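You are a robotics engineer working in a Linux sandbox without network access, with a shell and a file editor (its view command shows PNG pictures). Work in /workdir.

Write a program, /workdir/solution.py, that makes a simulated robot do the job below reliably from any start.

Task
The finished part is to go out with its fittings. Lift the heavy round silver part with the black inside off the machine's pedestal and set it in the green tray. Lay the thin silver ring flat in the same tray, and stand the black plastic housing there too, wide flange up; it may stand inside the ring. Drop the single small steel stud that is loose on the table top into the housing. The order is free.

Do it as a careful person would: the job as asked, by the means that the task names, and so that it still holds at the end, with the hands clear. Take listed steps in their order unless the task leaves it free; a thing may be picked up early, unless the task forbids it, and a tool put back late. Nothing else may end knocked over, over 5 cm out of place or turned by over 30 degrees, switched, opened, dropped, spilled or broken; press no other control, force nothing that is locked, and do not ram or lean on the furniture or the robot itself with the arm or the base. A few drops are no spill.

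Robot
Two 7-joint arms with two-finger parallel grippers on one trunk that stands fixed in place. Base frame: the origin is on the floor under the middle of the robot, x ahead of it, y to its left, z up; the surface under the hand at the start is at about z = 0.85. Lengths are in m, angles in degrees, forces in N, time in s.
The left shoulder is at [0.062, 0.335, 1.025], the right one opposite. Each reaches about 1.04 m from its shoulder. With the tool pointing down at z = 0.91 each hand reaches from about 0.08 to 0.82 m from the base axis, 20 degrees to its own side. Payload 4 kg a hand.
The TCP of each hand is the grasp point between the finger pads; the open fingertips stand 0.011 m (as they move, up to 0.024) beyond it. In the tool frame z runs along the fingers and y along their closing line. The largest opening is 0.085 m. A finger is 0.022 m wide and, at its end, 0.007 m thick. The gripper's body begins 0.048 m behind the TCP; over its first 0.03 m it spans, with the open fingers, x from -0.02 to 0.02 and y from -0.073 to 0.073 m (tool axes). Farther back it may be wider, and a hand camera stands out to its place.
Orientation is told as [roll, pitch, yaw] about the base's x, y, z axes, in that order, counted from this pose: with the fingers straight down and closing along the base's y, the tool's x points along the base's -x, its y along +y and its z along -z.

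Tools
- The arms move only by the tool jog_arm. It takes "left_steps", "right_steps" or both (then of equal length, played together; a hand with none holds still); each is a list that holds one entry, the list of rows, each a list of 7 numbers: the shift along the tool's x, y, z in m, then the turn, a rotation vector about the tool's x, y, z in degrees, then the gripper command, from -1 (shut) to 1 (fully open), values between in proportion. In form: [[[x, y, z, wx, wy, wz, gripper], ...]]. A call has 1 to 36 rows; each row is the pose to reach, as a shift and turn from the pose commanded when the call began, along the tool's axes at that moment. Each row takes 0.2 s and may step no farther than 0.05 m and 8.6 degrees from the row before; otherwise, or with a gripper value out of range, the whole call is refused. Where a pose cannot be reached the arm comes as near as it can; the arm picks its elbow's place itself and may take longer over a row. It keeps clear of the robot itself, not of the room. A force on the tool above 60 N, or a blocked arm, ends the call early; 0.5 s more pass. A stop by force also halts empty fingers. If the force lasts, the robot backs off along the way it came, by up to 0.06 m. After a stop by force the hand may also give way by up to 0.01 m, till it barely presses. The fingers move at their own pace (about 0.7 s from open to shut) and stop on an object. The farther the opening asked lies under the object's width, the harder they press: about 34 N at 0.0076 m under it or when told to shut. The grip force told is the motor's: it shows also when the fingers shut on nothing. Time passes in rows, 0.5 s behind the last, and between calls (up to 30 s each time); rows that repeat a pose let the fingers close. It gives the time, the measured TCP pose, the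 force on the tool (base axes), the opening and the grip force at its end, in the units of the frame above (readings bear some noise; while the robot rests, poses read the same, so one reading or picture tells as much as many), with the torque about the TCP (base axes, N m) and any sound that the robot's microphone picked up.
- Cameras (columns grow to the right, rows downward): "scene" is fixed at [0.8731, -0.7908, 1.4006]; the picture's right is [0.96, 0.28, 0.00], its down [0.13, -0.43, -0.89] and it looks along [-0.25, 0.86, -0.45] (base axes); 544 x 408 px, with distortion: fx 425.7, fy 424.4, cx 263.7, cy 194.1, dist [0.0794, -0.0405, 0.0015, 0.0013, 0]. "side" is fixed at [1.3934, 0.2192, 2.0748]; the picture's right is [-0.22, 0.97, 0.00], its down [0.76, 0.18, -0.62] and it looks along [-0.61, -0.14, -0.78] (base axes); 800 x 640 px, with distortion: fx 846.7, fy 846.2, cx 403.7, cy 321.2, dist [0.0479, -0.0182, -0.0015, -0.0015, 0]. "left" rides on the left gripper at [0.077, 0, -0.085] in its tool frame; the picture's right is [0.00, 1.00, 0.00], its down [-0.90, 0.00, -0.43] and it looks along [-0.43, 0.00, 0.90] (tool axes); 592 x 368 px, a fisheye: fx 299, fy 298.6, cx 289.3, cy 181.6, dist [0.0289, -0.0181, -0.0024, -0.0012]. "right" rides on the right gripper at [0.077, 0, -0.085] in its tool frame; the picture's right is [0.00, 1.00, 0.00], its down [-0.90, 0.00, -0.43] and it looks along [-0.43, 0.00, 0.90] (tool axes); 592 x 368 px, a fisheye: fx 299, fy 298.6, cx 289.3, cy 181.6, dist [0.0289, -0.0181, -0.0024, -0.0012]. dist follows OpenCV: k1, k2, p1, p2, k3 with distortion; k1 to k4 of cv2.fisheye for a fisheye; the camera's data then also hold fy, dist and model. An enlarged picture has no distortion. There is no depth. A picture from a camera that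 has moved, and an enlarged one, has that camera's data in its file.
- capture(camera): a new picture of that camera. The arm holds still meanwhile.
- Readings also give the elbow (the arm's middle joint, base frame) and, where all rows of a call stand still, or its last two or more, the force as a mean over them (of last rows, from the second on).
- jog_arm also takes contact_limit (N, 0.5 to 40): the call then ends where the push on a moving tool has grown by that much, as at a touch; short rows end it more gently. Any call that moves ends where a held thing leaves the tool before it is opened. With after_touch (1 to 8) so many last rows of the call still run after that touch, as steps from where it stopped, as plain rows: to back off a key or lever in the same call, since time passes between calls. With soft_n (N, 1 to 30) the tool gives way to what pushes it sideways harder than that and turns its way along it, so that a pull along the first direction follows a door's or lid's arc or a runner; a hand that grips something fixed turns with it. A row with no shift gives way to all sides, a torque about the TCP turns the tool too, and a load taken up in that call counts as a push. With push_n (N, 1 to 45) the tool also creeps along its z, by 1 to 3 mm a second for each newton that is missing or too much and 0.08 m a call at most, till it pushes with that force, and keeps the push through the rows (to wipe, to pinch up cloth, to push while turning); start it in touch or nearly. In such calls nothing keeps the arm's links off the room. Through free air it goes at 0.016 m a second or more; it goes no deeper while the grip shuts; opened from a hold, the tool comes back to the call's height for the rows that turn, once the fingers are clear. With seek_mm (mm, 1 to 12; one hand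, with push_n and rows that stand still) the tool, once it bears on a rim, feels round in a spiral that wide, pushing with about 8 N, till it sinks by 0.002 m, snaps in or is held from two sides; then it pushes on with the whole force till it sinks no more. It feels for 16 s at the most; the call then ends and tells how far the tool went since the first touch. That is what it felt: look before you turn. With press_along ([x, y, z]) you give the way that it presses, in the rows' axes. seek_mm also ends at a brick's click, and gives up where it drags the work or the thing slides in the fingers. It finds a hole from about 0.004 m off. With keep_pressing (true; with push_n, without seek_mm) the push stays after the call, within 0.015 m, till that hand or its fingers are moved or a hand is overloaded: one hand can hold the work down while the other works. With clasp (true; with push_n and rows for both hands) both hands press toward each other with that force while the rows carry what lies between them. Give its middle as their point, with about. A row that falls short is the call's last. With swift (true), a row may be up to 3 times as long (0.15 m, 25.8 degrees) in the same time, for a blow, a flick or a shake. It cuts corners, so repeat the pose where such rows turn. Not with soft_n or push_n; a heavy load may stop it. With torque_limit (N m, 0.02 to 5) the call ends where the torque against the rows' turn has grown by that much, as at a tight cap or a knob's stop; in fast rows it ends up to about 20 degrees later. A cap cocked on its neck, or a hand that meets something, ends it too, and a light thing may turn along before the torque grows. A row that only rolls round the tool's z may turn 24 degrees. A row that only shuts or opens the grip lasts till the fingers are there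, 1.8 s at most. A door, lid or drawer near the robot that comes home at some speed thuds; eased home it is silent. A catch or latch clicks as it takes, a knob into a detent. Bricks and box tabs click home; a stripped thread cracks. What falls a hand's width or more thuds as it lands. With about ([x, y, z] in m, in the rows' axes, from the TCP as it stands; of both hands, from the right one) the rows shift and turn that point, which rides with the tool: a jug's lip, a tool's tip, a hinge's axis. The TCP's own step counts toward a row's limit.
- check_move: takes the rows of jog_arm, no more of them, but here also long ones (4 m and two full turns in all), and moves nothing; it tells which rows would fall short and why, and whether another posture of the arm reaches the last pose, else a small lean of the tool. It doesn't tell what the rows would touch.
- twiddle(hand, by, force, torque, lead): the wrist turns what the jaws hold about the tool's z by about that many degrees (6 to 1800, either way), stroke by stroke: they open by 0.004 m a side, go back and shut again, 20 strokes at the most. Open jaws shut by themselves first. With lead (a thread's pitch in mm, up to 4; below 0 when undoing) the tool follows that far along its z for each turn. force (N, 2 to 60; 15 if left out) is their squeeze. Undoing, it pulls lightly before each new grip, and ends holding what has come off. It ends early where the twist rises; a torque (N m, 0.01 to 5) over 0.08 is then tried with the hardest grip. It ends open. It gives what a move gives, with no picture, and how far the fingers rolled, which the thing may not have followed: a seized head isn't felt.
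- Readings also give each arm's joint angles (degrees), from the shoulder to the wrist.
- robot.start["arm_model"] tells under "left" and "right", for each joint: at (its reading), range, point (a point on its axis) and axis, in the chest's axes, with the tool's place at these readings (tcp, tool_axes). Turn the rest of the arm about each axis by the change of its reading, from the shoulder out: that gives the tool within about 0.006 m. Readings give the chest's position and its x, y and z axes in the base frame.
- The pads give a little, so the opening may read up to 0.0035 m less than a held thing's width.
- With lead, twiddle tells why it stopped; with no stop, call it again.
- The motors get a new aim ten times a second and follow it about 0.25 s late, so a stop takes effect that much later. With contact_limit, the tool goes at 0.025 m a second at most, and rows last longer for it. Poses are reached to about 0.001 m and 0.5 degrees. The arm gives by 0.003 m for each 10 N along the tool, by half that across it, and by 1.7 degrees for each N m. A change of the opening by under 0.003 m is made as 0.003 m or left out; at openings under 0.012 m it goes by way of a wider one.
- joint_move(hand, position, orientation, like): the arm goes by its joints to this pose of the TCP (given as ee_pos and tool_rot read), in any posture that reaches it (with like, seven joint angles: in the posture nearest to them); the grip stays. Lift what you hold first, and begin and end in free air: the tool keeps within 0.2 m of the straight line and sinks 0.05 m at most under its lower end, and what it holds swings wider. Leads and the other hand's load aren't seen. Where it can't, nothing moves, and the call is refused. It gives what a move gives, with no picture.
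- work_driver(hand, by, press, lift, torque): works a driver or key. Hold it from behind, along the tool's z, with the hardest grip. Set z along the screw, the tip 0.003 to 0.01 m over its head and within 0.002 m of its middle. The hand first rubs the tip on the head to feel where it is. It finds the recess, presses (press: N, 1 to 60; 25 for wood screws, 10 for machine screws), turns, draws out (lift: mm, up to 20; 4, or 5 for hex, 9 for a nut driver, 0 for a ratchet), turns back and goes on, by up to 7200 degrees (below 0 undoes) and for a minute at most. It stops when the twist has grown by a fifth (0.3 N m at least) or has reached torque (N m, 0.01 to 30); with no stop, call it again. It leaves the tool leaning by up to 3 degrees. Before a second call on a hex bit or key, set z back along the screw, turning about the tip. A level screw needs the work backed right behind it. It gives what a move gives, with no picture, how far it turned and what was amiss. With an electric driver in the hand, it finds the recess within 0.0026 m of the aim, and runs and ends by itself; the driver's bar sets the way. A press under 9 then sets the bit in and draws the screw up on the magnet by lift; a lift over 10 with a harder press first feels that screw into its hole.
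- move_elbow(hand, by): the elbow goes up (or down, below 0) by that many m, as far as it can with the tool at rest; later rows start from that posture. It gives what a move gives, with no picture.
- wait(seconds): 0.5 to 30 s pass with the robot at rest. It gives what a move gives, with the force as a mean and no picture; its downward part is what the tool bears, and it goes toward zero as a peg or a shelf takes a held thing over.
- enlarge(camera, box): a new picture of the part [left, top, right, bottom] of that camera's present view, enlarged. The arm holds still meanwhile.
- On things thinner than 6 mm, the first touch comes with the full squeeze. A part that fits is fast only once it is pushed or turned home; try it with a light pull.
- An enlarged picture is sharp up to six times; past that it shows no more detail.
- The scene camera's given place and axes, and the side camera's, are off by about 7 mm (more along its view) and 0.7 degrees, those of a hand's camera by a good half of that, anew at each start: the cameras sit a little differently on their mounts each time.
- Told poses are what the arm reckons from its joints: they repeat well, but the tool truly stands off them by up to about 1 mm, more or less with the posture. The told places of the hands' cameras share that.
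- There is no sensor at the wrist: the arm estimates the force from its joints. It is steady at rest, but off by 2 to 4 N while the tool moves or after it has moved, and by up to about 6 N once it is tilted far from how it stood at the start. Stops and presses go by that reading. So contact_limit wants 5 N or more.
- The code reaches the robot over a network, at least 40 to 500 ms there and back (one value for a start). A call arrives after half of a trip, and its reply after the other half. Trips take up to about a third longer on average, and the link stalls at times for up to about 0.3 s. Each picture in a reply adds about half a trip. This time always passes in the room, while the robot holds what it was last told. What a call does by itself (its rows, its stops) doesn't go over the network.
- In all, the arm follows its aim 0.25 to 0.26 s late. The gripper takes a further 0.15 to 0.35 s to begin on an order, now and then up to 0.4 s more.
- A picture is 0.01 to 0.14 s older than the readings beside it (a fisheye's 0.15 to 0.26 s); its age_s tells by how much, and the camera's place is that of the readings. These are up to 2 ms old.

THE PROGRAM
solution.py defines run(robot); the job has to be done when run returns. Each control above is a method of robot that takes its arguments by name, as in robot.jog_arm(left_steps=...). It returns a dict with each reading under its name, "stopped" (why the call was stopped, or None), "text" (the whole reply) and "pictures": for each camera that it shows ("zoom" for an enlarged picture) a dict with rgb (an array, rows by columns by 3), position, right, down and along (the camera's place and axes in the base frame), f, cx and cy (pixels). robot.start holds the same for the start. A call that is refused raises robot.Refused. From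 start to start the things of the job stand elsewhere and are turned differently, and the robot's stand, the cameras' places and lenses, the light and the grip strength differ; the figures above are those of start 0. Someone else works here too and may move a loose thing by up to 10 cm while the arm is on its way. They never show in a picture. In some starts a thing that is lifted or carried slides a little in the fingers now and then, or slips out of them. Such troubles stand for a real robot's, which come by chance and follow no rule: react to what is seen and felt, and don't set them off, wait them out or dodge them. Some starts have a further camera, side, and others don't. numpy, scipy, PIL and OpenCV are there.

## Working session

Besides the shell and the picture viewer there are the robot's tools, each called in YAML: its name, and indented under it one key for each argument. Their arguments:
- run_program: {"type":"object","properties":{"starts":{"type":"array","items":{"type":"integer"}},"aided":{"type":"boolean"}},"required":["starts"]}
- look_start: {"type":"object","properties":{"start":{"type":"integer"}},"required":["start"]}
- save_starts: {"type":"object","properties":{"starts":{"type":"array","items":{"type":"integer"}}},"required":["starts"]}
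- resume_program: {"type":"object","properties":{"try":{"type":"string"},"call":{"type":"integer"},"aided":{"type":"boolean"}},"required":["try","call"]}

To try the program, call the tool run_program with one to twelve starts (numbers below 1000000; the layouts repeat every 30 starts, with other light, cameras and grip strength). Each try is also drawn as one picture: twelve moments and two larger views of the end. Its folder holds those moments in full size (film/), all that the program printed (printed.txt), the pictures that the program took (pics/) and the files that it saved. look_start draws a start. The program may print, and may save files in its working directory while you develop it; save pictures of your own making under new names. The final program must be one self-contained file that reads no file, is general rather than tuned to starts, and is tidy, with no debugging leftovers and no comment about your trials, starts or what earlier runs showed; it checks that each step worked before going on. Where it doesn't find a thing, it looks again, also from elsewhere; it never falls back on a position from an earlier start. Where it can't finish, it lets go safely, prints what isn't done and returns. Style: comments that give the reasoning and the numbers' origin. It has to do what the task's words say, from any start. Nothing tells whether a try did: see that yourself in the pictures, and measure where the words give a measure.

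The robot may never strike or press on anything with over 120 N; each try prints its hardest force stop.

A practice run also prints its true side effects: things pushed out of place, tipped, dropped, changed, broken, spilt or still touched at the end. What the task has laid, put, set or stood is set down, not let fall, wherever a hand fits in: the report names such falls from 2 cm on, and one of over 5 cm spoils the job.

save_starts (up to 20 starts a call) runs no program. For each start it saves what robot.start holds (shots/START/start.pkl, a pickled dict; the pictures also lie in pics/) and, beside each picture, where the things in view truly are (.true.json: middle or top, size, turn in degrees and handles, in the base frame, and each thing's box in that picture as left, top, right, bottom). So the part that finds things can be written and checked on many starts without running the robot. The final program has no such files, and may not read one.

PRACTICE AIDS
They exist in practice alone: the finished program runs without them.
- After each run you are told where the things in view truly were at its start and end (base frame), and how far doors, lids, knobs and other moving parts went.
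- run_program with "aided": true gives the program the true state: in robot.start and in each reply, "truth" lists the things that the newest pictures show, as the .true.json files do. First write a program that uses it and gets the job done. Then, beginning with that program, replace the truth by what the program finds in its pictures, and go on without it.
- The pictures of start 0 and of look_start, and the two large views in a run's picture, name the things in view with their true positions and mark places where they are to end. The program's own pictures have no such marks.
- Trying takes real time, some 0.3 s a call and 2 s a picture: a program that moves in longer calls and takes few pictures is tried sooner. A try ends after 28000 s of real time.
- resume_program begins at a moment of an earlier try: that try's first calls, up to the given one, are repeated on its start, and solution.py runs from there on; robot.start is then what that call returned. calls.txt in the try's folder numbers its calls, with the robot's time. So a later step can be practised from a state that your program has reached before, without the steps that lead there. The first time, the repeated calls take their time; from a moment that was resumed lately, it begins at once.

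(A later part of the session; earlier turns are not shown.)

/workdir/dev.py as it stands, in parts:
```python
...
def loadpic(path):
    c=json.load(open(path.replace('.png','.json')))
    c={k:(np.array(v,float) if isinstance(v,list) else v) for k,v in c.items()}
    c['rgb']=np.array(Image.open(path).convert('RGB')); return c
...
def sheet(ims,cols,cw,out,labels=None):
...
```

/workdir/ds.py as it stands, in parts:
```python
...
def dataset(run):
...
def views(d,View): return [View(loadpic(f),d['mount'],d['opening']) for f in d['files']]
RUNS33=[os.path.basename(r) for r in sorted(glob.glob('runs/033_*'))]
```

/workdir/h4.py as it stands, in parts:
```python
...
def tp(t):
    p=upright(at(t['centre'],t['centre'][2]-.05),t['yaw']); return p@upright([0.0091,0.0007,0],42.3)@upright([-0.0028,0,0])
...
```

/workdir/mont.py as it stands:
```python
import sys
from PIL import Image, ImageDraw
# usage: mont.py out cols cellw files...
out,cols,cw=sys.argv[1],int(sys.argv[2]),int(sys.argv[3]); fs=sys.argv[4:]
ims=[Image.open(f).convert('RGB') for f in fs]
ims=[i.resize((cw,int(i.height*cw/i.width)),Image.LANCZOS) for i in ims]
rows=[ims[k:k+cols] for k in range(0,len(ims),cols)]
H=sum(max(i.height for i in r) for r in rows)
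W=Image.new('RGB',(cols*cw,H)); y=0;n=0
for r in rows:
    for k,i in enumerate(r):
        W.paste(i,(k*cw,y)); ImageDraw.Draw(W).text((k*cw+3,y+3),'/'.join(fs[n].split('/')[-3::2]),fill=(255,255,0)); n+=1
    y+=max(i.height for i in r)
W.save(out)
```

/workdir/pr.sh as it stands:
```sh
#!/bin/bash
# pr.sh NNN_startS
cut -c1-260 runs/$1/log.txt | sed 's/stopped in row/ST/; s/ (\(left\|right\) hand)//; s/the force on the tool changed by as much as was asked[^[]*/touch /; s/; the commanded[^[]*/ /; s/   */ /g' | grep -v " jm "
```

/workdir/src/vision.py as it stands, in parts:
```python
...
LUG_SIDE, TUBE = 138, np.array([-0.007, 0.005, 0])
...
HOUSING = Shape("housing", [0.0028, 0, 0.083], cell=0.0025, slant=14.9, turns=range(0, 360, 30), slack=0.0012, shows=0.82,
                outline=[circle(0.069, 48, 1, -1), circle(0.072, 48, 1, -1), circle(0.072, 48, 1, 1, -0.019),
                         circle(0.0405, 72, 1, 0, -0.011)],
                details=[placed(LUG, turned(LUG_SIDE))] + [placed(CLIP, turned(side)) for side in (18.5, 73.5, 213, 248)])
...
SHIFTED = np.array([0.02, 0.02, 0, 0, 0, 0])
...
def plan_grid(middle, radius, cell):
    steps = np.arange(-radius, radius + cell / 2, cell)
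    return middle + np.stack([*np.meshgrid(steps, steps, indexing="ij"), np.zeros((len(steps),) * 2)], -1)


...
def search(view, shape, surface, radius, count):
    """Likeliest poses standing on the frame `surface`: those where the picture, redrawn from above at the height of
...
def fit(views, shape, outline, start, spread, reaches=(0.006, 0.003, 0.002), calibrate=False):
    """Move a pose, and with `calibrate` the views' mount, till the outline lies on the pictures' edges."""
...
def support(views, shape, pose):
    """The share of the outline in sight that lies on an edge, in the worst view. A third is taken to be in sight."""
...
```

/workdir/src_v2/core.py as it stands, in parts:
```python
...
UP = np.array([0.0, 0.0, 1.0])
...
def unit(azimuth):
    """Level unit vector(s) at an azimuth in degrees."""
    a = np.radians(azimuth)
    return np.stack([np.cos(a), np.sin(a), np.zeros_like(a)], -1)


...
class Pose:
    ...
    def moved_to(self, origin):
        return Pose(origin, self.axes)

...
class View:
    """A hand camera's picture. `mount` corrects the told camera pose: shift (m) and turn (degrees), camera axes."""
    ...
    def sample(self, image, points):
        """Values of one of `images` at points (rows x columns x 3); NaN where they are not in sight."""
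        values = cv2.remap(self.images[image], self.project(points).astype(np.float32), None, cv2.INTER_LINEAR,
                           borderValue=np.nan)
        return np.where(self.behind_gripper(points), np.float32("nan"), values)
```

```bash
cd /workdir && ./pr.sh 033_start73 | cut -c1-200 | sed -n '/267.4/,$p' | head -60; ./pr.sh 033_start67 | cut -c1-200 | sed -n '/257.8/,/351.0/p'; grep -n "" runs/033_start73/printed.txt
```

```text
 267.4 inside stud: None 1.6389 | true [0.413,0.085,0.864] t78 y66.0
 276.0 sighting round part: [ 0.9265 -0.1336 0.9624] t1.9 y12.0 0.8583 | true [0.930,-0.135,0.992] t0 y-90.0
 279.1 measured round part: [ 0.926 -0.1342 0.9622] t1.1 y-47.9 0.825 | true [0.930,-0.135,0.992] t0 y-90.0
 284.8 #175 r [ 0.8569 -0.1355 1.0892] [0.2, 46.8, -180.0] w0.0852 g0.0 F[0.8, -2.2, -2.5] [44, 67, 102, 53, -88, 68, 14]
 292.7 #180 r [ 0.9205 -0.1352 1.0089] [-0.5, 47.5, 179.5] w0.0691 g0.3 F[1.3, -2.2, -0.7] ST 12: touch [37, 74, 98, 43, -91, 60, 8]
 294.5 #181 r [ 0.9197 -0.1353 1.0106] [0.2, 47.4, 180.0] w0.0612 g33.1 F[0.8, -2.8, 3.3] [37, 74, 98, 43, -91, 60, 8]
 295.8 #182 r [ 0.9201 -0.135 1.0108] [0.2, 46.0, -179.6] w0.0612 g33.2 F[1.6, -2.5, -9.0] [36, 74, 97, 40, -90, 62, 7]
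 297.4 #183 r [ 0.8978 -0.1453 1.0163] [-0.1, 46.1, -180.0] w0.0607 g32.6 F[-0.8, -1.6, -11.5] [40, 72, 96, 49, -90, 61, 14]
 299.1 #184 r [ 0.8739 -0.1536 1.0175] [1.6, 45.7, -178.8] w0.0607 g31.8 F[0.0, -2.7, -12.6] [43, 72, 98, 57, -91, 62, 18]
 300.4 #185 r [ 0.8696 -0.1562 1.0318] [0.3, 49.2, -179.6] w0.0149 g24.3 F[-0.9, -0.8, 0.2] ST 1: the held thing left the tool [46, 71, 98, 63, -94, 59, 23]
 301.6 #186 r [ 0.8696 -0.1562 1.0318] [0.3, 49.2, -179.6] w0.0149 g33.1 F[0.5, -1.7, -0.8] [46, 71, 98, 63, -94, 59, 23]
 303.4 #187 r [ 0.8691 -0.1563 1.0314] [-0.2, 50.7, -179.9] w0.0149 g34.1 F[-2.7, -0.1, 19.6] [47, 71, 97, 65, -95, 57, 25]
 310.4 sighting round part: [ 0.8822 -0.1516 0.964 ] t6.0 y132.8 0.8205 | true [0.885,-0.154,0.994] t7 y-89.0
 313.5 measured round part: [ 0.8826 -0.1515 0.963 ] t6.6 y133.1 0.7845 | true [0.885,-0.154,0.994] t7 y-89.0
 316.1 #198 r [ 0.808 -0.1543 1.0896] [0.1, 47.0, -179.8] w0.0852 g0.0 F[-0.8, -1.8, -0.9] [51, 67, 107, 69, -92, 70, 24]
 323.7 #203 r [ 0.8724 -0.153 1.0101] [-6.1, 52.1, 175.6] w0.0691 g0.1 F[0.5, -1.0, 1.5] ST 12: touch [47, 75, 100, 69, -105, 58, 27]
 325.8 #204 r [ 0.8727 -0.1566 1.0116] [-6.4, 52.0, 175.0] w0.0612 g33.5 F[-3.1, -4.2, 0.4] [46, 75, 100, 69, -105, 58, 27]
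 327.1 #205 r [ 0.8726 -0.1531 1.0155] [-0.8, 52.9, 179.2] w0.0612 g33.9 F[-1.4, -0.9, -14.1] [48, 76, 101, 68, -102, 57, 26]
 328.9 #206 r [ 0.8653 -0.1585 1.026 ] [-0.2, 53.1, 179.5] w0.0612 g33.6 F[0.6, -1.2, -14.4] [48, 74, 102, 70, -102, 57, 27]
 330.0 #207 r [ 0.8654 -0.1575 1.0363] [-0.2, 53.0, 179.5] w0.0612 g34.0 F[1.1, -2.9, -15.5] [48, 74, 103, 68, -102, 59, 26]
 331.0 #208 r [ 0.8655 -0.1574 1.0472] [-0.2, 53.1, 179.5] w0.0612 g33.8 F[-0.2, -2.4, -13.6] [48, 73, 103, 68, -100, 59, 26]
 332.1 #209 r [ 0.8656 -0.1577 1.0579] [-0.2, 53.1, 179.5] w0.0612 g34.3 F[0.4, -2.1, -16.1] [48, 72, 104, 66, -99, 60, 25]
 333.5 #210 r [ 0.8057 -0.1571 1.064 ] [-0.5, 50.5, 179.3] w0.0391 g1.9 F[0.1, -2.1, -1.4] ST 5: the held thing left the tool [54, 70, 106, 77, -97, 64, 30]
 335.5 #211 r [ 0.8059 -0.1572 1.0614] [-0.5, 50.6, 179.3] w0.0 g25.8 F[0.4, -1.8, -1.4] [54, 70, 105, 77, -97, 64, 30]
 337.3 #212 r [ 0.8057 -0.157 1.1214] [-0.5, 50.5, 179.3] w0.0 g26.0 F[-0.8, -1.9, -1.3] [53, 65, 108, 70, -92, 68, 25]
 339.5 sighting round part: [ 0.8276 -0.157 0.9785] t5.2 y76.9 0.7579 | true [0.843,-0.162,0.991] t8 y-85.0
 342.6 measured round part: [ 0.8436 -0.1606 0.9603] t8.4 y17.2 0.9167 | true [0.843,-0.162,0.991] t8 y-85.0
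 345.2 #221 r [ 0.7627 -0.1573 1.0871] [-0.1, 47.1, 180.0] w0.0852 g0.1 F[0.5, -3.1, -0.5] [57, 68, 111, 80, -93, 72, 30]
 353.0 #226 r [ 0.8313 -0.1615 1.0061] [-3.3, 55.3, 177.5] w0.0691 g0.1 F[0.4, -1.7, 1.2] ST 12: touch [53, 78, 104, 82, -111, 59, 36]
 354.6 #227 r [ 0.8314 -0.1629 1.0075] [-3.3, 55.2, 177.3] w0.0612 g33.1 F[-3.5, -3.6, 2.4] [53, 78, 104, 82, -111, 59, 36]
 356.0 #228 r [ 0.8331 -0.1619 1.0136] [-0.6, 54.8, 179.5] w0.0612 g33.6 F[-1.2, -1.5, -13.9] [53, 77, 104, 81, -108, 59, 35]
 357.8 #229 r [ 0.8276 -0.1639 1.0254] [-0.3, 57.4, 179.8] w0.0612 g33.8 F[0.3, -2.2, -14.3] [54, 78, 106, 84, -112, 58, 38]
 358.9 #230 r [ 0.8276 -0.1636 1.038 ] [-0.2, 57.5, 180.0] w0.0612 g33.7 F[-0.7, -1.7, -15.8] [54, 76, 106, 83, -110, 59, 37]
 360.1 #231 r [ 0.8276 -0.1636 1.0496] [-0.1, 57.5, 179.9] w0.0612 g33.5 F[1.2, -2.5, -15.2] [54, 75, 106, 82, -109, 59, 36]
 365.9 #232 r [ 0.6205 -0.1644 1.0501] [-0.5, 46.8, -145.6] w0.0612 g33.2 F[-0.4, -1.2, -13.4] [58, 56, 106, 108, -100, 92, 88]
 368.6 #233 r [ 0.6209 -0.1638 1.0503] [-0.4, 46.9, -145.3] w0.0612 g33.1 F[0.2, -2.2, -14.3] [59, 34, 82, 109, -87, 62, 91]
 371.0 #234 r [ 0.6203 -0.1638 0.9443] [-0.1, 47.3, -145.1] w0.0612 g33.7 F[0.8, -1.6, -13.0] [51, 42, 70, 118, -105, 62, 111]
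 376.8 #235 r [ 0.4153 -0.0957 0.9459] [-0.1, 47.4, -88.7] w0.0612 g33.4 F[0.1, 0.1, -14.2] [43, 35, 61, 120, -74, 87, 147]
 379.3 in hand round part: [ 0.4142 -0.0874 0.8955] t1.6 y109.2 0.9359 [-0.0002 0.0016 -0.002 ] | true [0.414,-0.089,0.925] t1 y7.0
 380.8 #241 r [ 0.4153 -0.0966 0.9478] [-0.1, 46.2, -88.6] w0.0612 g33.2 F[0.2, 0.9, -12.7] [44, 35, 62, 120, -73, 86, 146]
 382.1 #242 r [ 0.4154 -0.0966 0.9477] [-0.1, 46.2, -88.6] w0.0612 g33.4 F[0.3, 0.8, -12.7] [44, 35, 62, 120, -73, 86, 146]
 385.1 #243 r [ 0.4148 -0.0959 0.9058] [0.0, 46.1, -88.6] w0.0612 g33.6 F[1.4, -0.4, -11.0] [41, 40, 58, 123, -77, 85, 153]
 399.0 sighting round part: [ 0.4177 -0.0898 0.861 ] t1.5 y108.8 0.8167 | true [0.414,-0.089,0.884] t0 y7.0
 408.4 measured round part: [ 0.4158 -0.0881 0.8575] t0.8 y108.7 0.975 | true [0.414,-0.089,0.884] t0 y7.0
 257.8 inside stud: None 2.4213 | true [0.306,0.085,0.868] t0 y114.0
 269.9 sighting round part: [ 0.928 -0.1355 0.9643] t2.1 y132.5 0.825 | true [0.930,-0.135,0.992] t0 y-90.0
 272.6 measured round part: [ 0.9279 -0.1365 0.9636] t1.2 y-47.8 0.8417 | true [0.930,-0.135,0.992] t0 y-90.0
 277.9 #179 r [ 0.8593 -0.1371 1.0897] [0.0, 47.0, 180.0] w0.085 g0.1 F[-0.3, -0.5, -0.5] [44, 68, 103, 53, -90, 68, 14]
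 285.1 #184 r [ 0.9234 -0.137 1.0115] [-0.1, 47.1, 179.9] w0.069 g0.0 F[-0.6, -1.0, 2.2] ST 12: touch [36, 74, 99, 41, -92, 61, 7]
 286.7 #185 r [ 0.9232 -0.1375 1.0131] [-0.2, 47.2, 179.9] w0.062 g40.6 F[0.2, -1.0, 3.3] [36, 74, 99, 41, -92, 61, 8]
 287.9 #186 r [ 0.9234 -0.1375 1.0132] [-0.2, 46.5, 179.9] w0.062 g40.8 F[-2.0, -1.8, -7.2] [35, 74, 99, 39, -92, 62, 7]
 289.4 #187 r [ 0.9011 -0.1401 1.0167] [-0.8, 46.8, 179.9] w0.062 g40.8 F[2.8, 4.6, -11.1] [40, 73, 98, 49, -92, 61, 14]
 291.0 #188 r [ 0.8773 -0.1567 1.0203] [0.9, 46.2, -179.2] w0.062 g40.3 F[-0.4, -1.0, -14.0] [43, 72, 99, 57, -93, 63, 19]
 292.8 #189 r [ 0.8725 -0.1596 1.0329] [0.5, 49.0, -179.7] w0.062 g39.7 F[-1.1, -1.9, -14.5] [45, 72, 99, 62, -94, 60, 22]
 294.0 #190 r [ 0.8724 -0.1586 1.0452] [0.4, 49.0, -179.7] w0.062 g40.3 F[-1.1, -0.2, -15.4] [45, 70, 100, 60, -93, 61, 21]
 295.3 #191 r [ 0.8723 -0.1586 1.0574] [0.4, 49.0, -179.7] w0.062 g40.5 F[-0.3, -0.8, -15.1] [44, 69, 100, 59, -92, 62, 20]
 301.7 #192 r [ 0.6195 -0.1589 1.0578] [-0.3, 46.9, -145.3] w0.062 g40.1 F[-0.5, 0.9, -15.5] [61, 50, 101, 108, -96, 84, 89]
 303.4 #193 r [ 0.6192 -0.159 1.057 ] [-0.2, 46.8, -145.3] w0.062 g40.5 F[-0.4, 0.8, -16.2] [61, 32, 82, 108, -85, 61, 90]
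 305.6 #194 r [ 0.6199 -0.1593 0.9473] [-0.3, 46.9, -145.3] w0.062 g40.4 F[-0.4, 0.7, -14.1] [52, 43, 72, 118, -104, 62, 109]
 308.7 #195 r [ 0.5217 -0.139 0.9486] [2.2, 37.0, -117.6] w0.0 g15.6 F[0.2, 2.0, -2.9] ST 12: the held thing left the tool [54, 36, 73, 117, -80, 70, 119]
 309.9 #196 r [ 0.5218 -0.1391 0.9486] [2.1, 36.9, -117.7] w0.0 g29.5 F[0.2, 2.0, -2.9] [54, 36, 73, 117, -80, 70, 119]
 312.4 #197 r [ 0.522 -0.1392 1.0073] [2.1, 36.9, -117.7] w0.0 g29.5 F[-0.7, 1.0, -2.4] [59, 30, 79, 111, -72, 72, 109]
 321.4 sighting round part: [ 0.538 -0.1404 0.8562] t2.4 y129.7 0.8 | true [0.536,-0.138,0.880] t0 y-32.0
 330.5 measured round part: [ 0.5388 -0.138 0.8531] t1.1 y-50.4 0.9417 | true [0.536,-0.138,0.880] t0 y-32.0
 337.5 unmoved round part: [ 0.5385 -0.1397 0.85 ] t0.0 y-50.4 0.82 0.0002 | true [0.536,-0.138,0.880] t0 y-32.0
 343.0 #217 r [ 0.5388 -0.1391 0.8873] [-0.1, 0.0, -140.5] w0.062 g40.9 F[0.1, 0.7, 0.1] [18, 37, -6, 86, 4, 58, 14]
 344.0 #218 r [ 0.5386 -0.1388 0.9115] [-0.2, -0.1, -140.5] w0.062 g39.5 F[-0.5, 0.4, -15.1] [18, 35, -7, 84, 4, 62, 14]
 345.0 #219 r [ 0.5391 -0.1388 0.9322] [-0.2, -0.1, -140.5] w0.062 g40.5 F[-0.5, -1.2, -13.0] [17, 34, -7, 82, 4, 65, 15]
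 348.8 #220 r [ 0.3095 -0.0886 0.933 ] [-0.1, 0.0, -140.4] w0.062 g40.1 F[0.8, -0.9, -13.7] [34, 14, -12, 114, 4, 52, -8]
 351.0 in hand round part: [ 0.312 -0.0865 0.8939] t1.5 y-50.3 0.86 [ 0.002 0.0014 -0.0018] | true [0.307,-0.087,0.922] t0 y-32.0
```

```bash
cd /workdir && ls runs | grep -E "start(4|12|18|19|25|34|64)$"; ls *.py; for r in $(ls runs | grep -E "start(4|12|18|19|25|34)$"); do echo == $r; head -c 1500 runs/$r/printed.txt | cut -c1-220; done 2>/dev/null | head -70
```

```text
017_start4
018_start34
019_start4
020_start4
021_start4
022_start4
024_start4
bench.py
cam.py
cap.py
debug.py
dev.py
ds.py
e1.py
e10.py
e11.py
e12.py
e13.py
e2.py
e3.py
e4.py
e5.py
e6.py
e7.py
e8.py
e9.py
h1.py
h2.py
h3.py
h4.py
h5.py
h6.py
kin.py
lib0.py
mont.py
off.py
solution.py
t1.py
t10.py
t11.py
t12.py
t13.py
t14.py
t15.py
t16.py
t17.py
t18.py
t19.py
t2.py
t20.py
t21.py
t3.py
t4.py
t5.py
t6.py
t7.py
t8.py
t9.py
truth.py
x1.py
x2.py
x3.py
x4.py
x5.py
x6.py
x7.py
== 017_start4
cal 6.4 [ 0.4164 -0.0202  1.1155] [ 0. -0.  1.] [0.0, 7.8, -0.1] [ 1.1 -1.  -0.3] 0.0851 [28.3, 28.3, -18.1, 58.4, 3.0, 100.1, 135.5] [0.2368, -0.241, 1.396]  
cal 11.9 [ 0.4078 -0.153   0.9489] [-0. -0.  0.] [-0.3, 5.0, -90.0] [ 2.5 -1.3 -1. ] 0.0851 [24.9, 16.1, 2.3, 107.1, -6.5, 55.4, 71.0] [0.168, -0.2858, 1.429]  
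cal 16.8 [0.3706 0.0302 1.1109] [ 0.  0. -1.] [0.1, 14.8, 179.9] [ 0.4 -0.2 -1.4] 0.0851 [63.4, 15.7, 8.7, 77.9, 10.0, 78.3, -56.6] [0.116, -0.2299, 1.43]  
stud 21.8 [ 0.2997 -0.2936  0.9845] [-0.  0. -0.] [0.0, 0.1, -90.0] [ 0.6 -0.2 -1.1] 0.0851 [36.2, -5.9, 25.5, 123.9, 2.8, 61.5, 77.8] [0.0312, -0.3592, 1.4442]  
stud 26.3 [ 0.2931 -0.2831  1.0417] [ 0. -0. -0.] [0.1, 0.1, 0.2] [ 0.8 -0.2 -1.5] 0.0851 [53.2, -12.0, 34.1, 116.1, 6.8, 74.1, 158.6] [0.0152, -0.4009, 1.4368]  
look 38.5 [ 0.8202 -0.1351  1.0789] [ 0. -0. -1.] [0.0, 46.9, 174.8] [ 0.1  1.  -2.1] 0.0851 [40.7, 43.1, 41.5, 62.3, -15.5, 37.6, -15.9] [0.2851, -0.146, 1.329]  
elbow 44.0 [ 0.8203 -0.1354  1.0792] [ 0. -0. -1.] [0.0, 46.9, 174.9] [ 0.   1.7 -2.9] 0.0692 [50.9, 70.3, 109.3, 62.9, -89.6, 69.6, 12.0] [0.3218, -0.0299, 1.161]  
look 46.2 [ 0.8702 -0.135   1.0692] [ 0.  0. -1.] [0.0, 46.9, 174.8] [-0.7 -0.1 -3.4] 0.0692 [43.1, 71.5, 107.7, 49.3, -90.4, 68.5, 4.6] [0.362, -0.0659, 1.1531]  
above 48.7 [ 0.9233 -0.1348  1.0443] [-0. -0. -1.] [0.0, 46.9, 174.8] [-0.4 -0.5 -1.6] 0.0692 [33.3, 73.0, 105.2, 30.8, -89.1, 65.7, -6.2] [0.4049, -0.119, 1.142]  
touch 52.7 [ 0.9232 -0.1342  1.0108] 
== 018_start34
== 019_start4
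  15.6 calibrated green tray: [ 0.4082 -0.0002  0.85  ] t0.0 y89.5 [ 0.0049  0.0007 -0.0084  0.0851  0.8062 -0.0764] 0.45 | true [0.408,0.000,0.862] t0 y-90.0
  32.7 calibrated green tray: [ 0.4085 -0.0002  0.85  ] t0.0 y90.1 [ 0.001  -0.0004 -0.0088  0.2201  0.2223  0.3489] 1.0 | true [0.408,0.000,0.862] t0 y-90.0
  53.2 calibrated green tray: [ 0.4071 -0.0008  0.85  ] t0.0 y90.6 [ 0.0015 -0.0002  0.006   0.315  -0.0481  1.0783] 1.0 | true [0.408,0.000,0.862] t0 y-90.0
  56.4 sighting ring: [ 0.6436 -0.0751  0.8534] t2.1 y76.2 [0.8  0.29 0.13] | true [0.647,-0.072,0.865] t0 y-7.0
  66.1 measured ring: [ 0.6443 -0.0737  0.851 ] t1.6 y-5.8 0.5625 | true [0.647,-0.072,0.865] t0 y-7.0
  68.0 watch green tray: [0.4081 0.0042 0.85  ] t0.0 y90.1 | true [0.408,0.000,0.862] t0 y-90.0
  76.1 unmoved ring: [ 0.6443 -0.0724  0.85  ] t0.0 y-5.8 0.56 0.0016 | true [0.647,-0.072,0.865] t0 y-7.0
  80.5   #50 r [ 0.5723 -0.094   0.8767] [-11.6, 0.0, -73.7] w0.008 g40.7 F[-1.2, 0.9, -0.2]   
  81.8   #51 r [ 0.5723 -0.0907  0.9095] [-11.7, -0.1, -73.5] w0.008 g40.6 F[3.8, 6.1, -10.6]   
  84.5   #52 r [ 0.5259 -0.112   0.9142] [-1.2, -6.1, -47.3] w0.0072 g40.7 F[0.0, -8.0, -2.5] stopped in row 11 (right hand): the arm was blocked; the commanded pose is now the measure  
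  94.5 sighting ring: [ 0.5872 -0.0693  0.8515] t2.8 y14.0 [0.86 0.25 0.28] | true [0.588,-0.069,0.865] t0 y14.0
 103.9 measured ring: [ 0.5869 -0.0699  0.8497] t2.8 y14.6 0.5312 | true [0.588,-0.069,0.865] t0 y14.0
 108.7 sig
== 020_start4
start [0.547, -0.0636, 1.0207] [-0.5, 14.1, -178.8] 0.0851 [1.4, 0.5, 0.1] [-0.03, 0.24, 0.02]
y0 True [0.547, -0.0713, 1.0211] [-0.6, 14.1, -178.7] 0.0 [1.3, -0.1, -1.1] [0.1, 0.2, -0.01]
y1 True [0.547, -0.0793, 1.0207] [-0.6, 14.1, -178.7] 0.0 [-0.3, 0.9, -2.0] [-0.07, 0.05, -0.1]
y2 True [0.5472, -0.087, 1.0202] [-0.6, 14.1, -178.7] 0.0 [0.1, 0.7, -1.9] [-0.05, 0.09, -0.04]
y3 True [0.5469, -0.0955, 1.0213] [-0.6, 14.1, -178.7] 0.0 [-0.4, 2.3, -1.8] [-0.2, 0.01, -0.1]
y4 True [0.5467, -0.1036, 1.0207] [-0.6, 14.1, -178.7] 0.0 [1.6, 0.3, -1.4] [0.04, 0.32, -0.04]
y5 True [0.5463, -0.1114, 1.0209] [-0.6, 14.1, -178.7] 0.0 [-0.7, 0.8, -1.7] [-0.01, -0.03, 0.01]
y6 True [0.5471, -0.1192, 1.0207] [-0.6, 14.1, -178.7] 0.0 [0.4, 0.5, -1.6] [0.05, 0.11, 0.03]
y7 True [0.5462, -0.1275, 1.0205] [-0.6, 14.1, -178.7] 0.0 [0.7, 0.1, -0.8] [0.06, 0.23, 0.0]
y8 True [0.547, -0.135, 1.0205] [-0.6, 14.1, -178.7] 0.0 [0.2, 1.8, -1.6] [-0.05, 0.12, -0.16]
y9 True [0.5469, -0.1433, 1.0204] [-0.6, 14.1, -178.7] 0.0 [0.3, 1.2, -0.6] [0.06, 0.14, -0.14]
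y10 True [0.5464, -0.1512, 1.0204] [-0.6, 14.1, -178.7] 0.0 [2.2, 1.0, -0.6] [0.11, 0.38, -0.04]
y11 True [0.5466, -0.1599, 1.0208] [-0.6, 14.1, -178.7] 0.0 [1.5, 0.7, -0.4] [0.06, 0.32, -0.24]
== 021_start4
start [0.5721, -0.0941, 0.8767] [-11.6, 0.0, -73.7] 0.008 [-0.9, 1.0, -0.6] [0.22, 0.3, 0.06]
y0 False [0.5718, -0.0942, 0.8768] [-11.7, 0.3, -73.8] 0.008 [-1.6, -0.5, -0.5] [0.32, 0.42, 0.13]
== 022_start4
start [0.5721, -0.0941, 0.8767] [-11.6, 0.0, -73.7] 0.008 [-0.9, 1.0, -0.6] [0.22, 0.3, 0.06]
up [0.5723, -0.0942, 0.8767] [-11.7, 0.0, -73.7] 0.008 [-1.1, 1.1, -2.3] [0.3, 0.38, 0.03]
y0 True [0.5721, -0.0944, 0.8769] [-11.6, 0.0, -73.4] 0.008 [0.2, 4.8, -4.2] [0.25, 0.33, 0.13]
y1 True [0.5715, -0.0956, 0.877] [-11.5, 0.3, -73.0] 0.008 [0.1, 8.9, -4.0] [0.25, 0.18, 0.24]
y2 True [0.5711, -0.0973, 0.8776] [-11.3, 0.5, -72.5] 0.008 [0.7, 12.0, -4.3] [0.3, 0.4, 0.35]
y3 True [0.5706, -0.0991, 0.8775] [-11.2, 0.8, -72.2] 0.0084 [1.2, 13.6, -4.1] [0.41, 0.51, 0.53]
== 024_start4
start [0.5721, -0.0941, 0.8767] [-11.6, 0.0, -73.7] 0.008 [-0.9, 1.0, -0.6] [0.22, 0.3, 0.06]
up [0.569, -0.0893, 0.8786] [-11.7, -0.2, -74.1] 0.008 [0.0, -4.1, -5.4] [0.33, 0.42, -0.2]
z0 True [0.5685, -0.0893, 0.8829] [-12.0, -0.4, -74.0] 0.008 [0.4, -3.5, -6.7] [0.19, 0.67, -0.13]
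z1 True [0.568, -0.0893, 0.888] [-11.9, -0.3, -74.1] 0.0084 [0.4, -2.6, -6.5] [0.06, 0.51, -0.23]
z2 True [0.568, -0.0891, 0.8931] [-11.9, -0.3, -74.0] 0.0084 [0.6, -1.1, -6.7] [-0.03, 0.56, -0.11]
z3 True [0.5685, -0.0885, 0.8977] [-11.9, -0.3, -73.8] 0.0087 [1.0, 0.9, -7.3] [-0.21, 0.7, -0.04]
z4 True [0.5681, -0.0885, 0.9028] [-11.9, -0.3, -73.8] 0.0087 [0.2, 0.1, -6.2] [-0.16, 0.59, -0.01]
z5 False [0.5688, -0.0887, 0.91] [-11.2, -0.2, -74.0] 0.0 [1.2, -1.0, -0.7] [0.19, 0.23, -0.04]
```

```bash
cd /workdir && ls runs/019_start4/pics | grep -E "zoom" | head -4; ls shots/4/pics shots/12/pics; python3 mont.py m.png 3 600 $(ls runs/019_start4/pics/*zoom.png | head -2) shots/4/pics/000_scene.png shots/12/pics/000_scene.png shots/19/pics/000_scene.png shots/25/pics/000_scene.png
```

```text
047_zoom.json
047_zoom.png
052_zoom.json
052_zoom.png
shots/12/pics:
000_left.json
000_left.png
000_left.true.json
000_right.json
000_right.png
000_right.true.json
000_scene.json
000_scene.png
000_scene.true.json
000_side.json
000_side.png
000_side.true.json

shots/4/pics:
000_left.json
000_left.png
000_left.true.json
000_right.json
000_right.png
000_right.true.json
000_scene.json
000_scene.png
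000_scene.true.json
000_side.json
000_side.png
000_side.true.json
```

View /workdir/m.png

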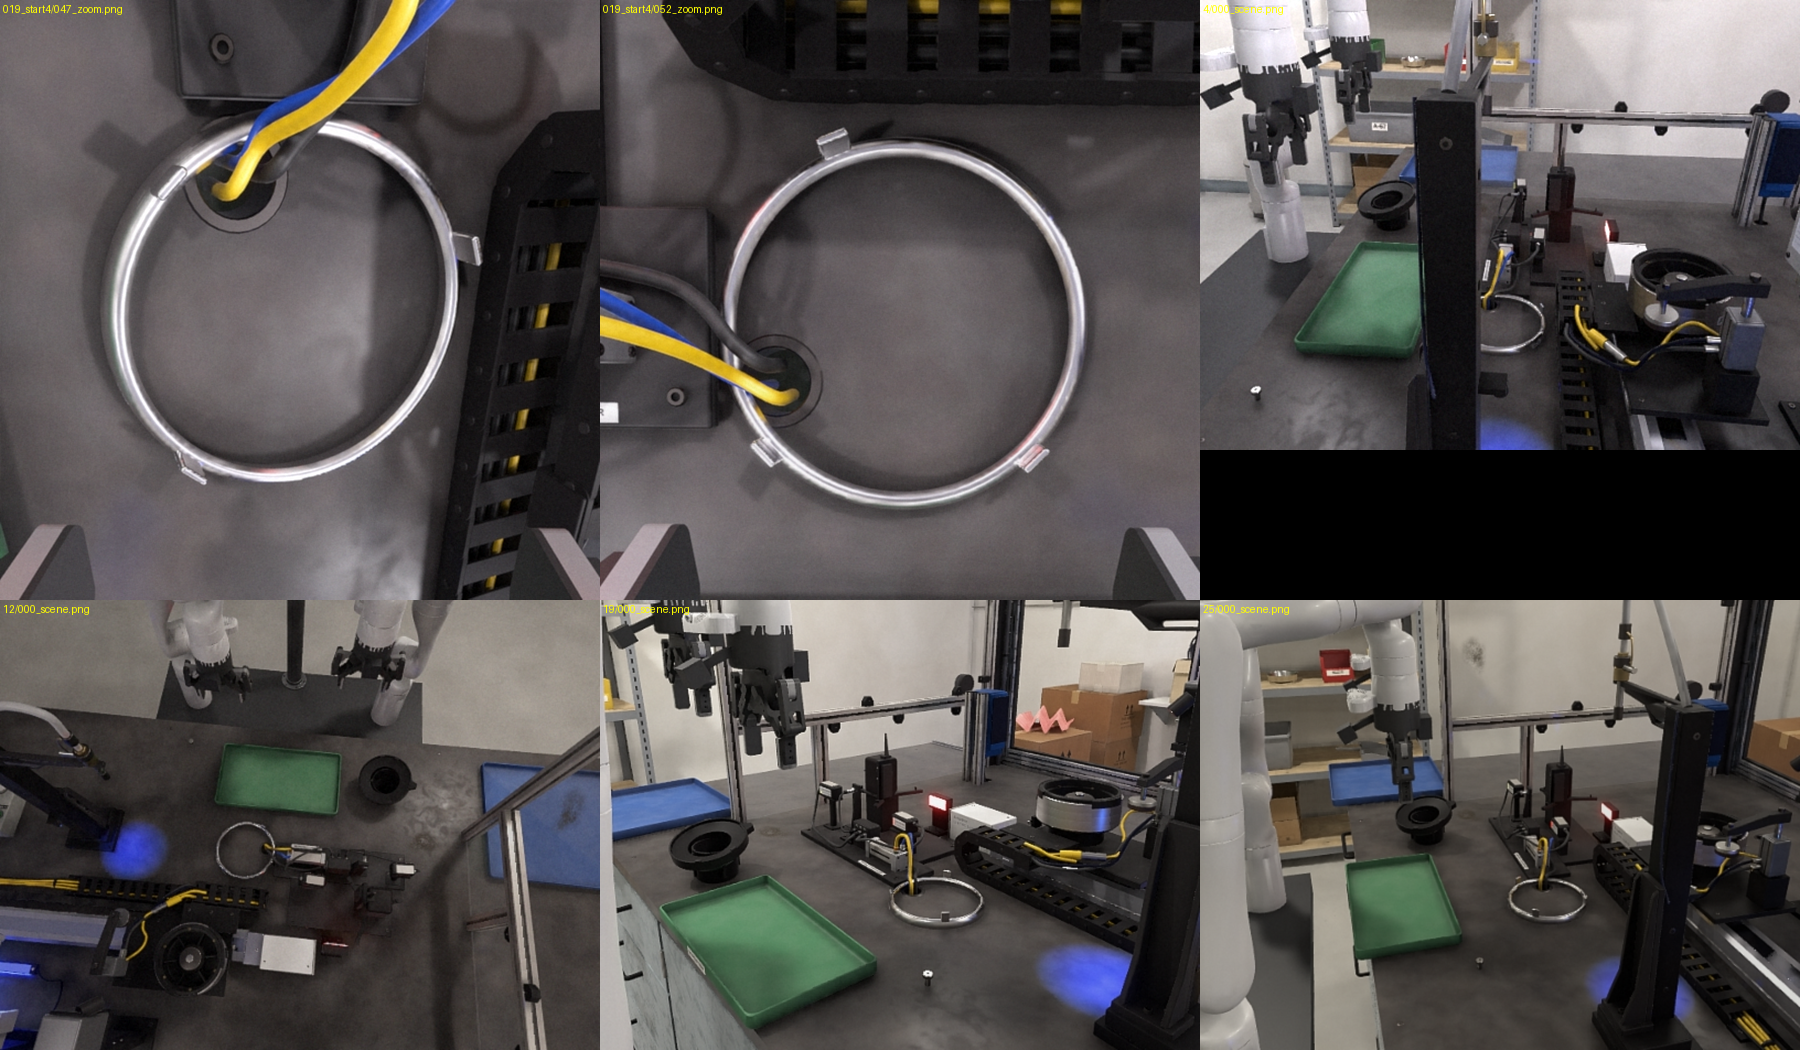

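```bash
cd /workdir && cat > s1.py <<'E'
from h4 import *
D=[d for r in RUNS33 for d in dataset(r) if d['name']=='stud']
ims=[];lab=[]
for d in D:
    if d['kind']=='inside':
        im=loadpic(d['files'][0])['rgb']; ims.append(255*(im/255)**.7); lab.append(f"{d['run'][-2:]} {d['t']}")
for d in D:
    if d['kind']=='stud' and d['run'][-2:] in('62','65') and d['t']>370 :
        for f in d['files']: ims.append(loadpic(f)['rgb']); lab.append(f"{d['run'][-2:]} {d['t']}")
sheet(ims[:32],8,220,'m.png',lab)
E
python3 s1.py
```

```text
(no output)
```

View /workdir/m.png

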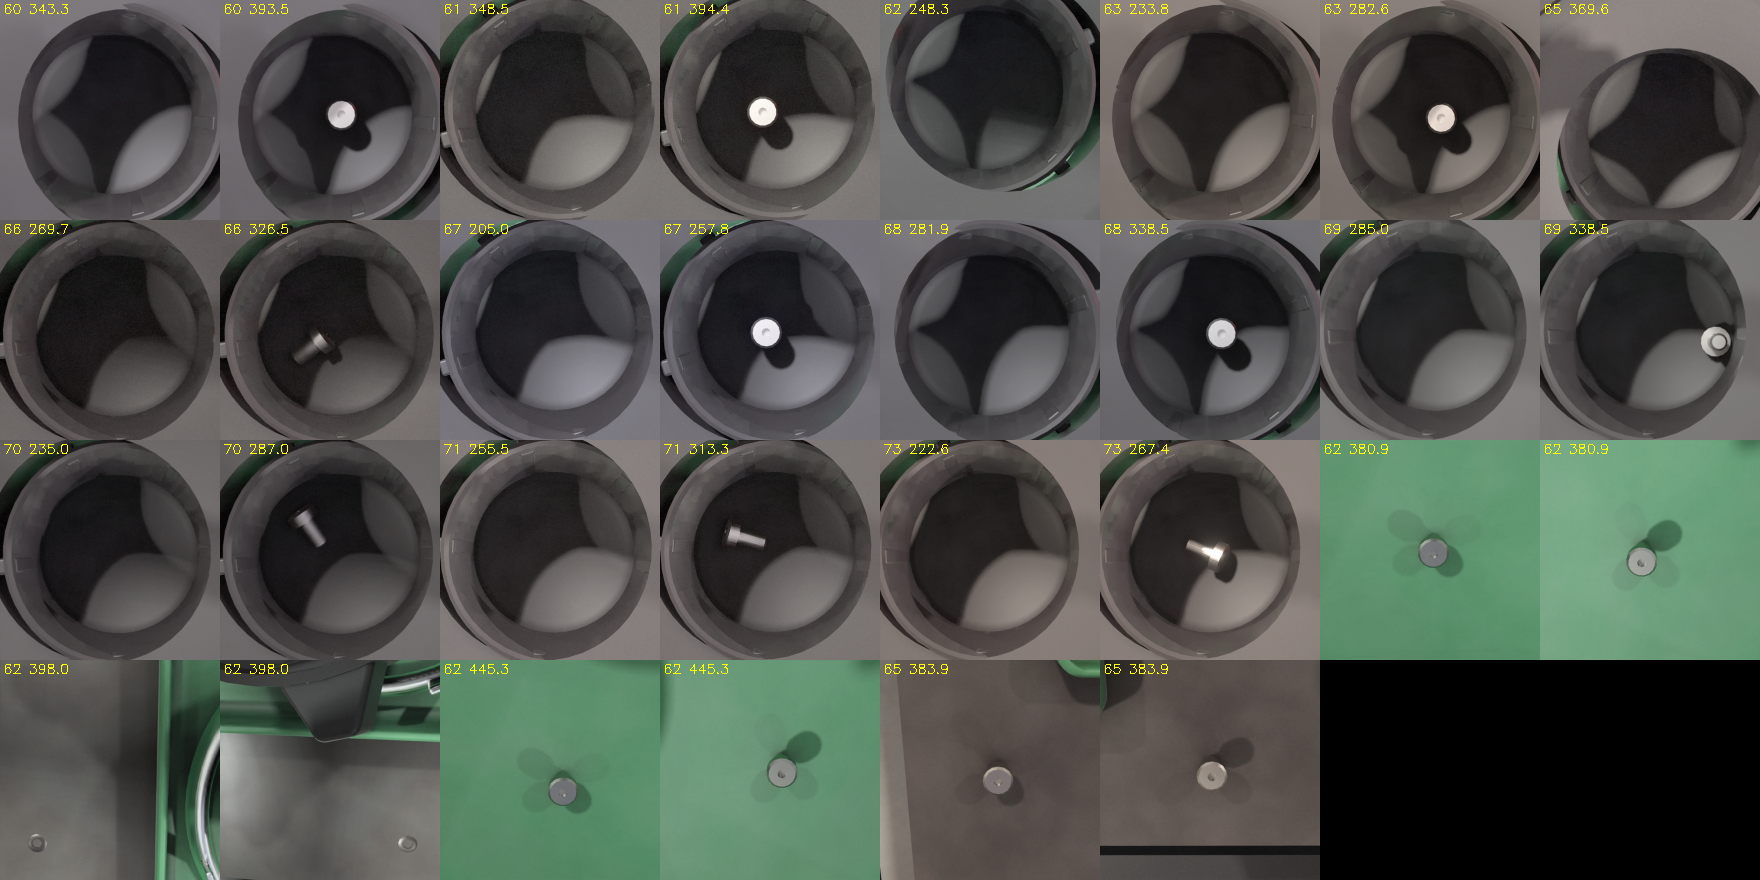

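```bash
cd /workdir && cat > s2.py <<'E'
from h4 import *
rows=[]
for r in RUNS33:
    H=None
    for d in dataset(r):
        if d['name']=='housing': H=d['true']
        if d['kind']=='inside':
            v=views(d,View)[0]; floor=tp(H)(TUBE+0.012*UP); grid=plan_grid(floor,0.045,0.001)
            L=cv2.GaussianBlur(v.sample('light',grid),(5,5),1.2); L=np.nan_to_num(L,nan=np.nanmedian(L))
            rr=np.linalg.norm(grid-floor,axis=-1); m=rr<0.036
            K=cv2.getStructuringElement(cv2.MORPH_ELLIPSE,(17,17))
            ref=np.median(np.exp(v.images['light']))
            th=cv2.morphologyEx(L,cv2.MORPH_TOPHAT,K); tl=cv2.morphologyEx(np.exp(L),cv2.MORPH_TOPHAT,K)/ref
            about=np.array([np.roll(L,np.round(12*w[:2]).astype(int),(0,1)) for w in unit(np.arange(0,360,22.5))]); so=np.sort(about,0)
            rows.append([abs(d['true']['centre'][1]-H['centre'][1])<.05,int(r[-2:]),np.sort(th[m])[-30],np.sort(tl[m])[-30],np.sort(tl[m])[-10],np.sort((L-so[-2])[m])[-10],np.sort((L-so[-4])[m])[-10],np.sort((L-so[-1])[m])[-10]])
R=np.array(sorted(rows)); print(np.round(R,2))
E
python3 s2.py
```

```text
[[ 0.   60.    0.65  0.71  0.74  0.11  0.38  0.08]
 [ 0.   61.    0.36  0.43  0.55  0.14  0.22  0.09]
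 [ 0.   62.    0.47  0.51  0.6   0.17  0.26  0.12]
 [ 0.   63.    0.68  0.81  0.88  0.15  0.46  0.11]
 [ 0.   65.    0.88  1.06  1.09  0.24  0.66  0.16]
 [ 0.   66.    0.36  0.44  0.48  0.13  0.2   0.1 ]
 [ 0.   67.    0.24  0.36  0.4   0.09  0.13  0.07]
 [ 0.   68.    0.71  0.75  0.8   0.15  0.51  0.1 ]
 [ 0.   69.    0.29  0.29  0.3   0.09  0.12  0.07]
 [ 0.   70.    0.25  0.41  0.44  0.13  0.19  0.09]
 [ 0.   71.    0.23  0.27  0.29  0.09  0.12  0.07]
 [ 0.   73.    0.28  0.31  0.32  0.1   0.13  0.07]
 [ 1.   60.    2.44  3.54  3.84  2.35  2.44  2.25]
 [ 1.   61.    2.26  3.97  4.04  2.3   2.35  2.17]
 [ 1.   63.    2.41  3.66  3.76  2.29  2.37  2.2 ]
 [ 1.   66.    1.35  1.09  1.84  1.07  1.41  0.78]
 [ 1.   67.    2.4   4.04  4.1   2.31  2.43  1.92]
 [ 1.   68.    2.36  3.8   3.85  2.08  2.44  1.55]
 [ 1.   69.    1.51  2.31  2.73  0.68  0.82  0.66]
 [ 1.   70.    1.7   1.64  1.98  1.48  1.79  1.3 ]
 [ 1.   71.    1.69  1.73  2.11  1.66  1.75  1.38]
 [ 1.   73.    1.62  2.26  3.14  1.43  1.53  0.96]]
```

```bash
cd /workdir && cat > s3.py <<'E'
from h4 import *
r='033_start62'
D=dataset(r); M={'left':[d for d in D if d['name']=='housing'][0]['mount'],'right':D[0]['mount']}
T=tp(dict(centre=np.array([.421,.140,.904]),yaw=15))
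calls=[l.split() for l in open(f'runs/{r}/calls.txt')]
pics=sorted([f for f in glob.glob(f'runs/{r}/pics/*.png') if not os.path.basename(f).startswith('000_')],key=lambda f:int(os.path.basename(f).split('_')[0]))
pc=[(float(c[1]),c[3]) for c in calls if len(c)>3 and c[3] in('capture','enlarge')]
for (t,k),f in zip(pc,pics):
    if 220<t<295 and k=='capture':
        v=View(loadpic(f),M['left' if 'left' in f else 'right'],.085)
        p=fit([v],HOUSING,HOUSING.whole,search(v,HOUSING,T,0.03,1)[0].moved_to(search(v,HOUSING,T,0.03,1)[0].origin) and T.moved_to(search(v,HOUSING,T,0.03,1)[0].origin),SHIFTED)
        print(t,f[-14:],p.origin,round(support([v],HOUSING,p),2))
print(T.origin)
E
python3 s3.py; grep -n "jm" runs/033_start62/log.txt | cut -c1-200 | awk -F'[: ]+' '$2>215 && $2<295' | head
```

```text
220.6 s/148_left.png [0.4279 0.1416 0.854 ] 0.79
226.0 s/152_left.png [0.428  0.1401 0.854 ] 0.89
229.6 /155_right.png [0.4281 0.1423 0.854 ] 0.55
248.6 /164_right.png [0.4243 0.151  0.854 ] 0.9
253.9 /168_right.png [0.4371 0.0992 0.854 ] 0.0
258.9 /172_right.png [0.4371 0.0992 0.854 ] 0.0
265.5 /178_right.png [0.4371 0.0992 0.854 ] 0.0
272.5 /183_right.png [0.4371 0.0992 0.854 ] 0.0
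290.2 /190_right.png [0.424  0.1515 0.854 ] 0.8
[0.4281 0.1407 0.854 ]
33: 239.2 #130 jm l [0.33 0.36 1.17] [ 71. -24.  67.  91.   2.  96. 175.] -> [ 77. -28.  66.  90.   6.  97. 168.]  [-0.5  0.   0.2]
34: 247.0 #132 jm r [0.42 0.11 1.01] [ 77.  36.  63.  88. -58.  73.  86.] -> [ 31.  26. -14.  87. -16.  51.  56.]  [-0.1 -0.4 -0. ]
```

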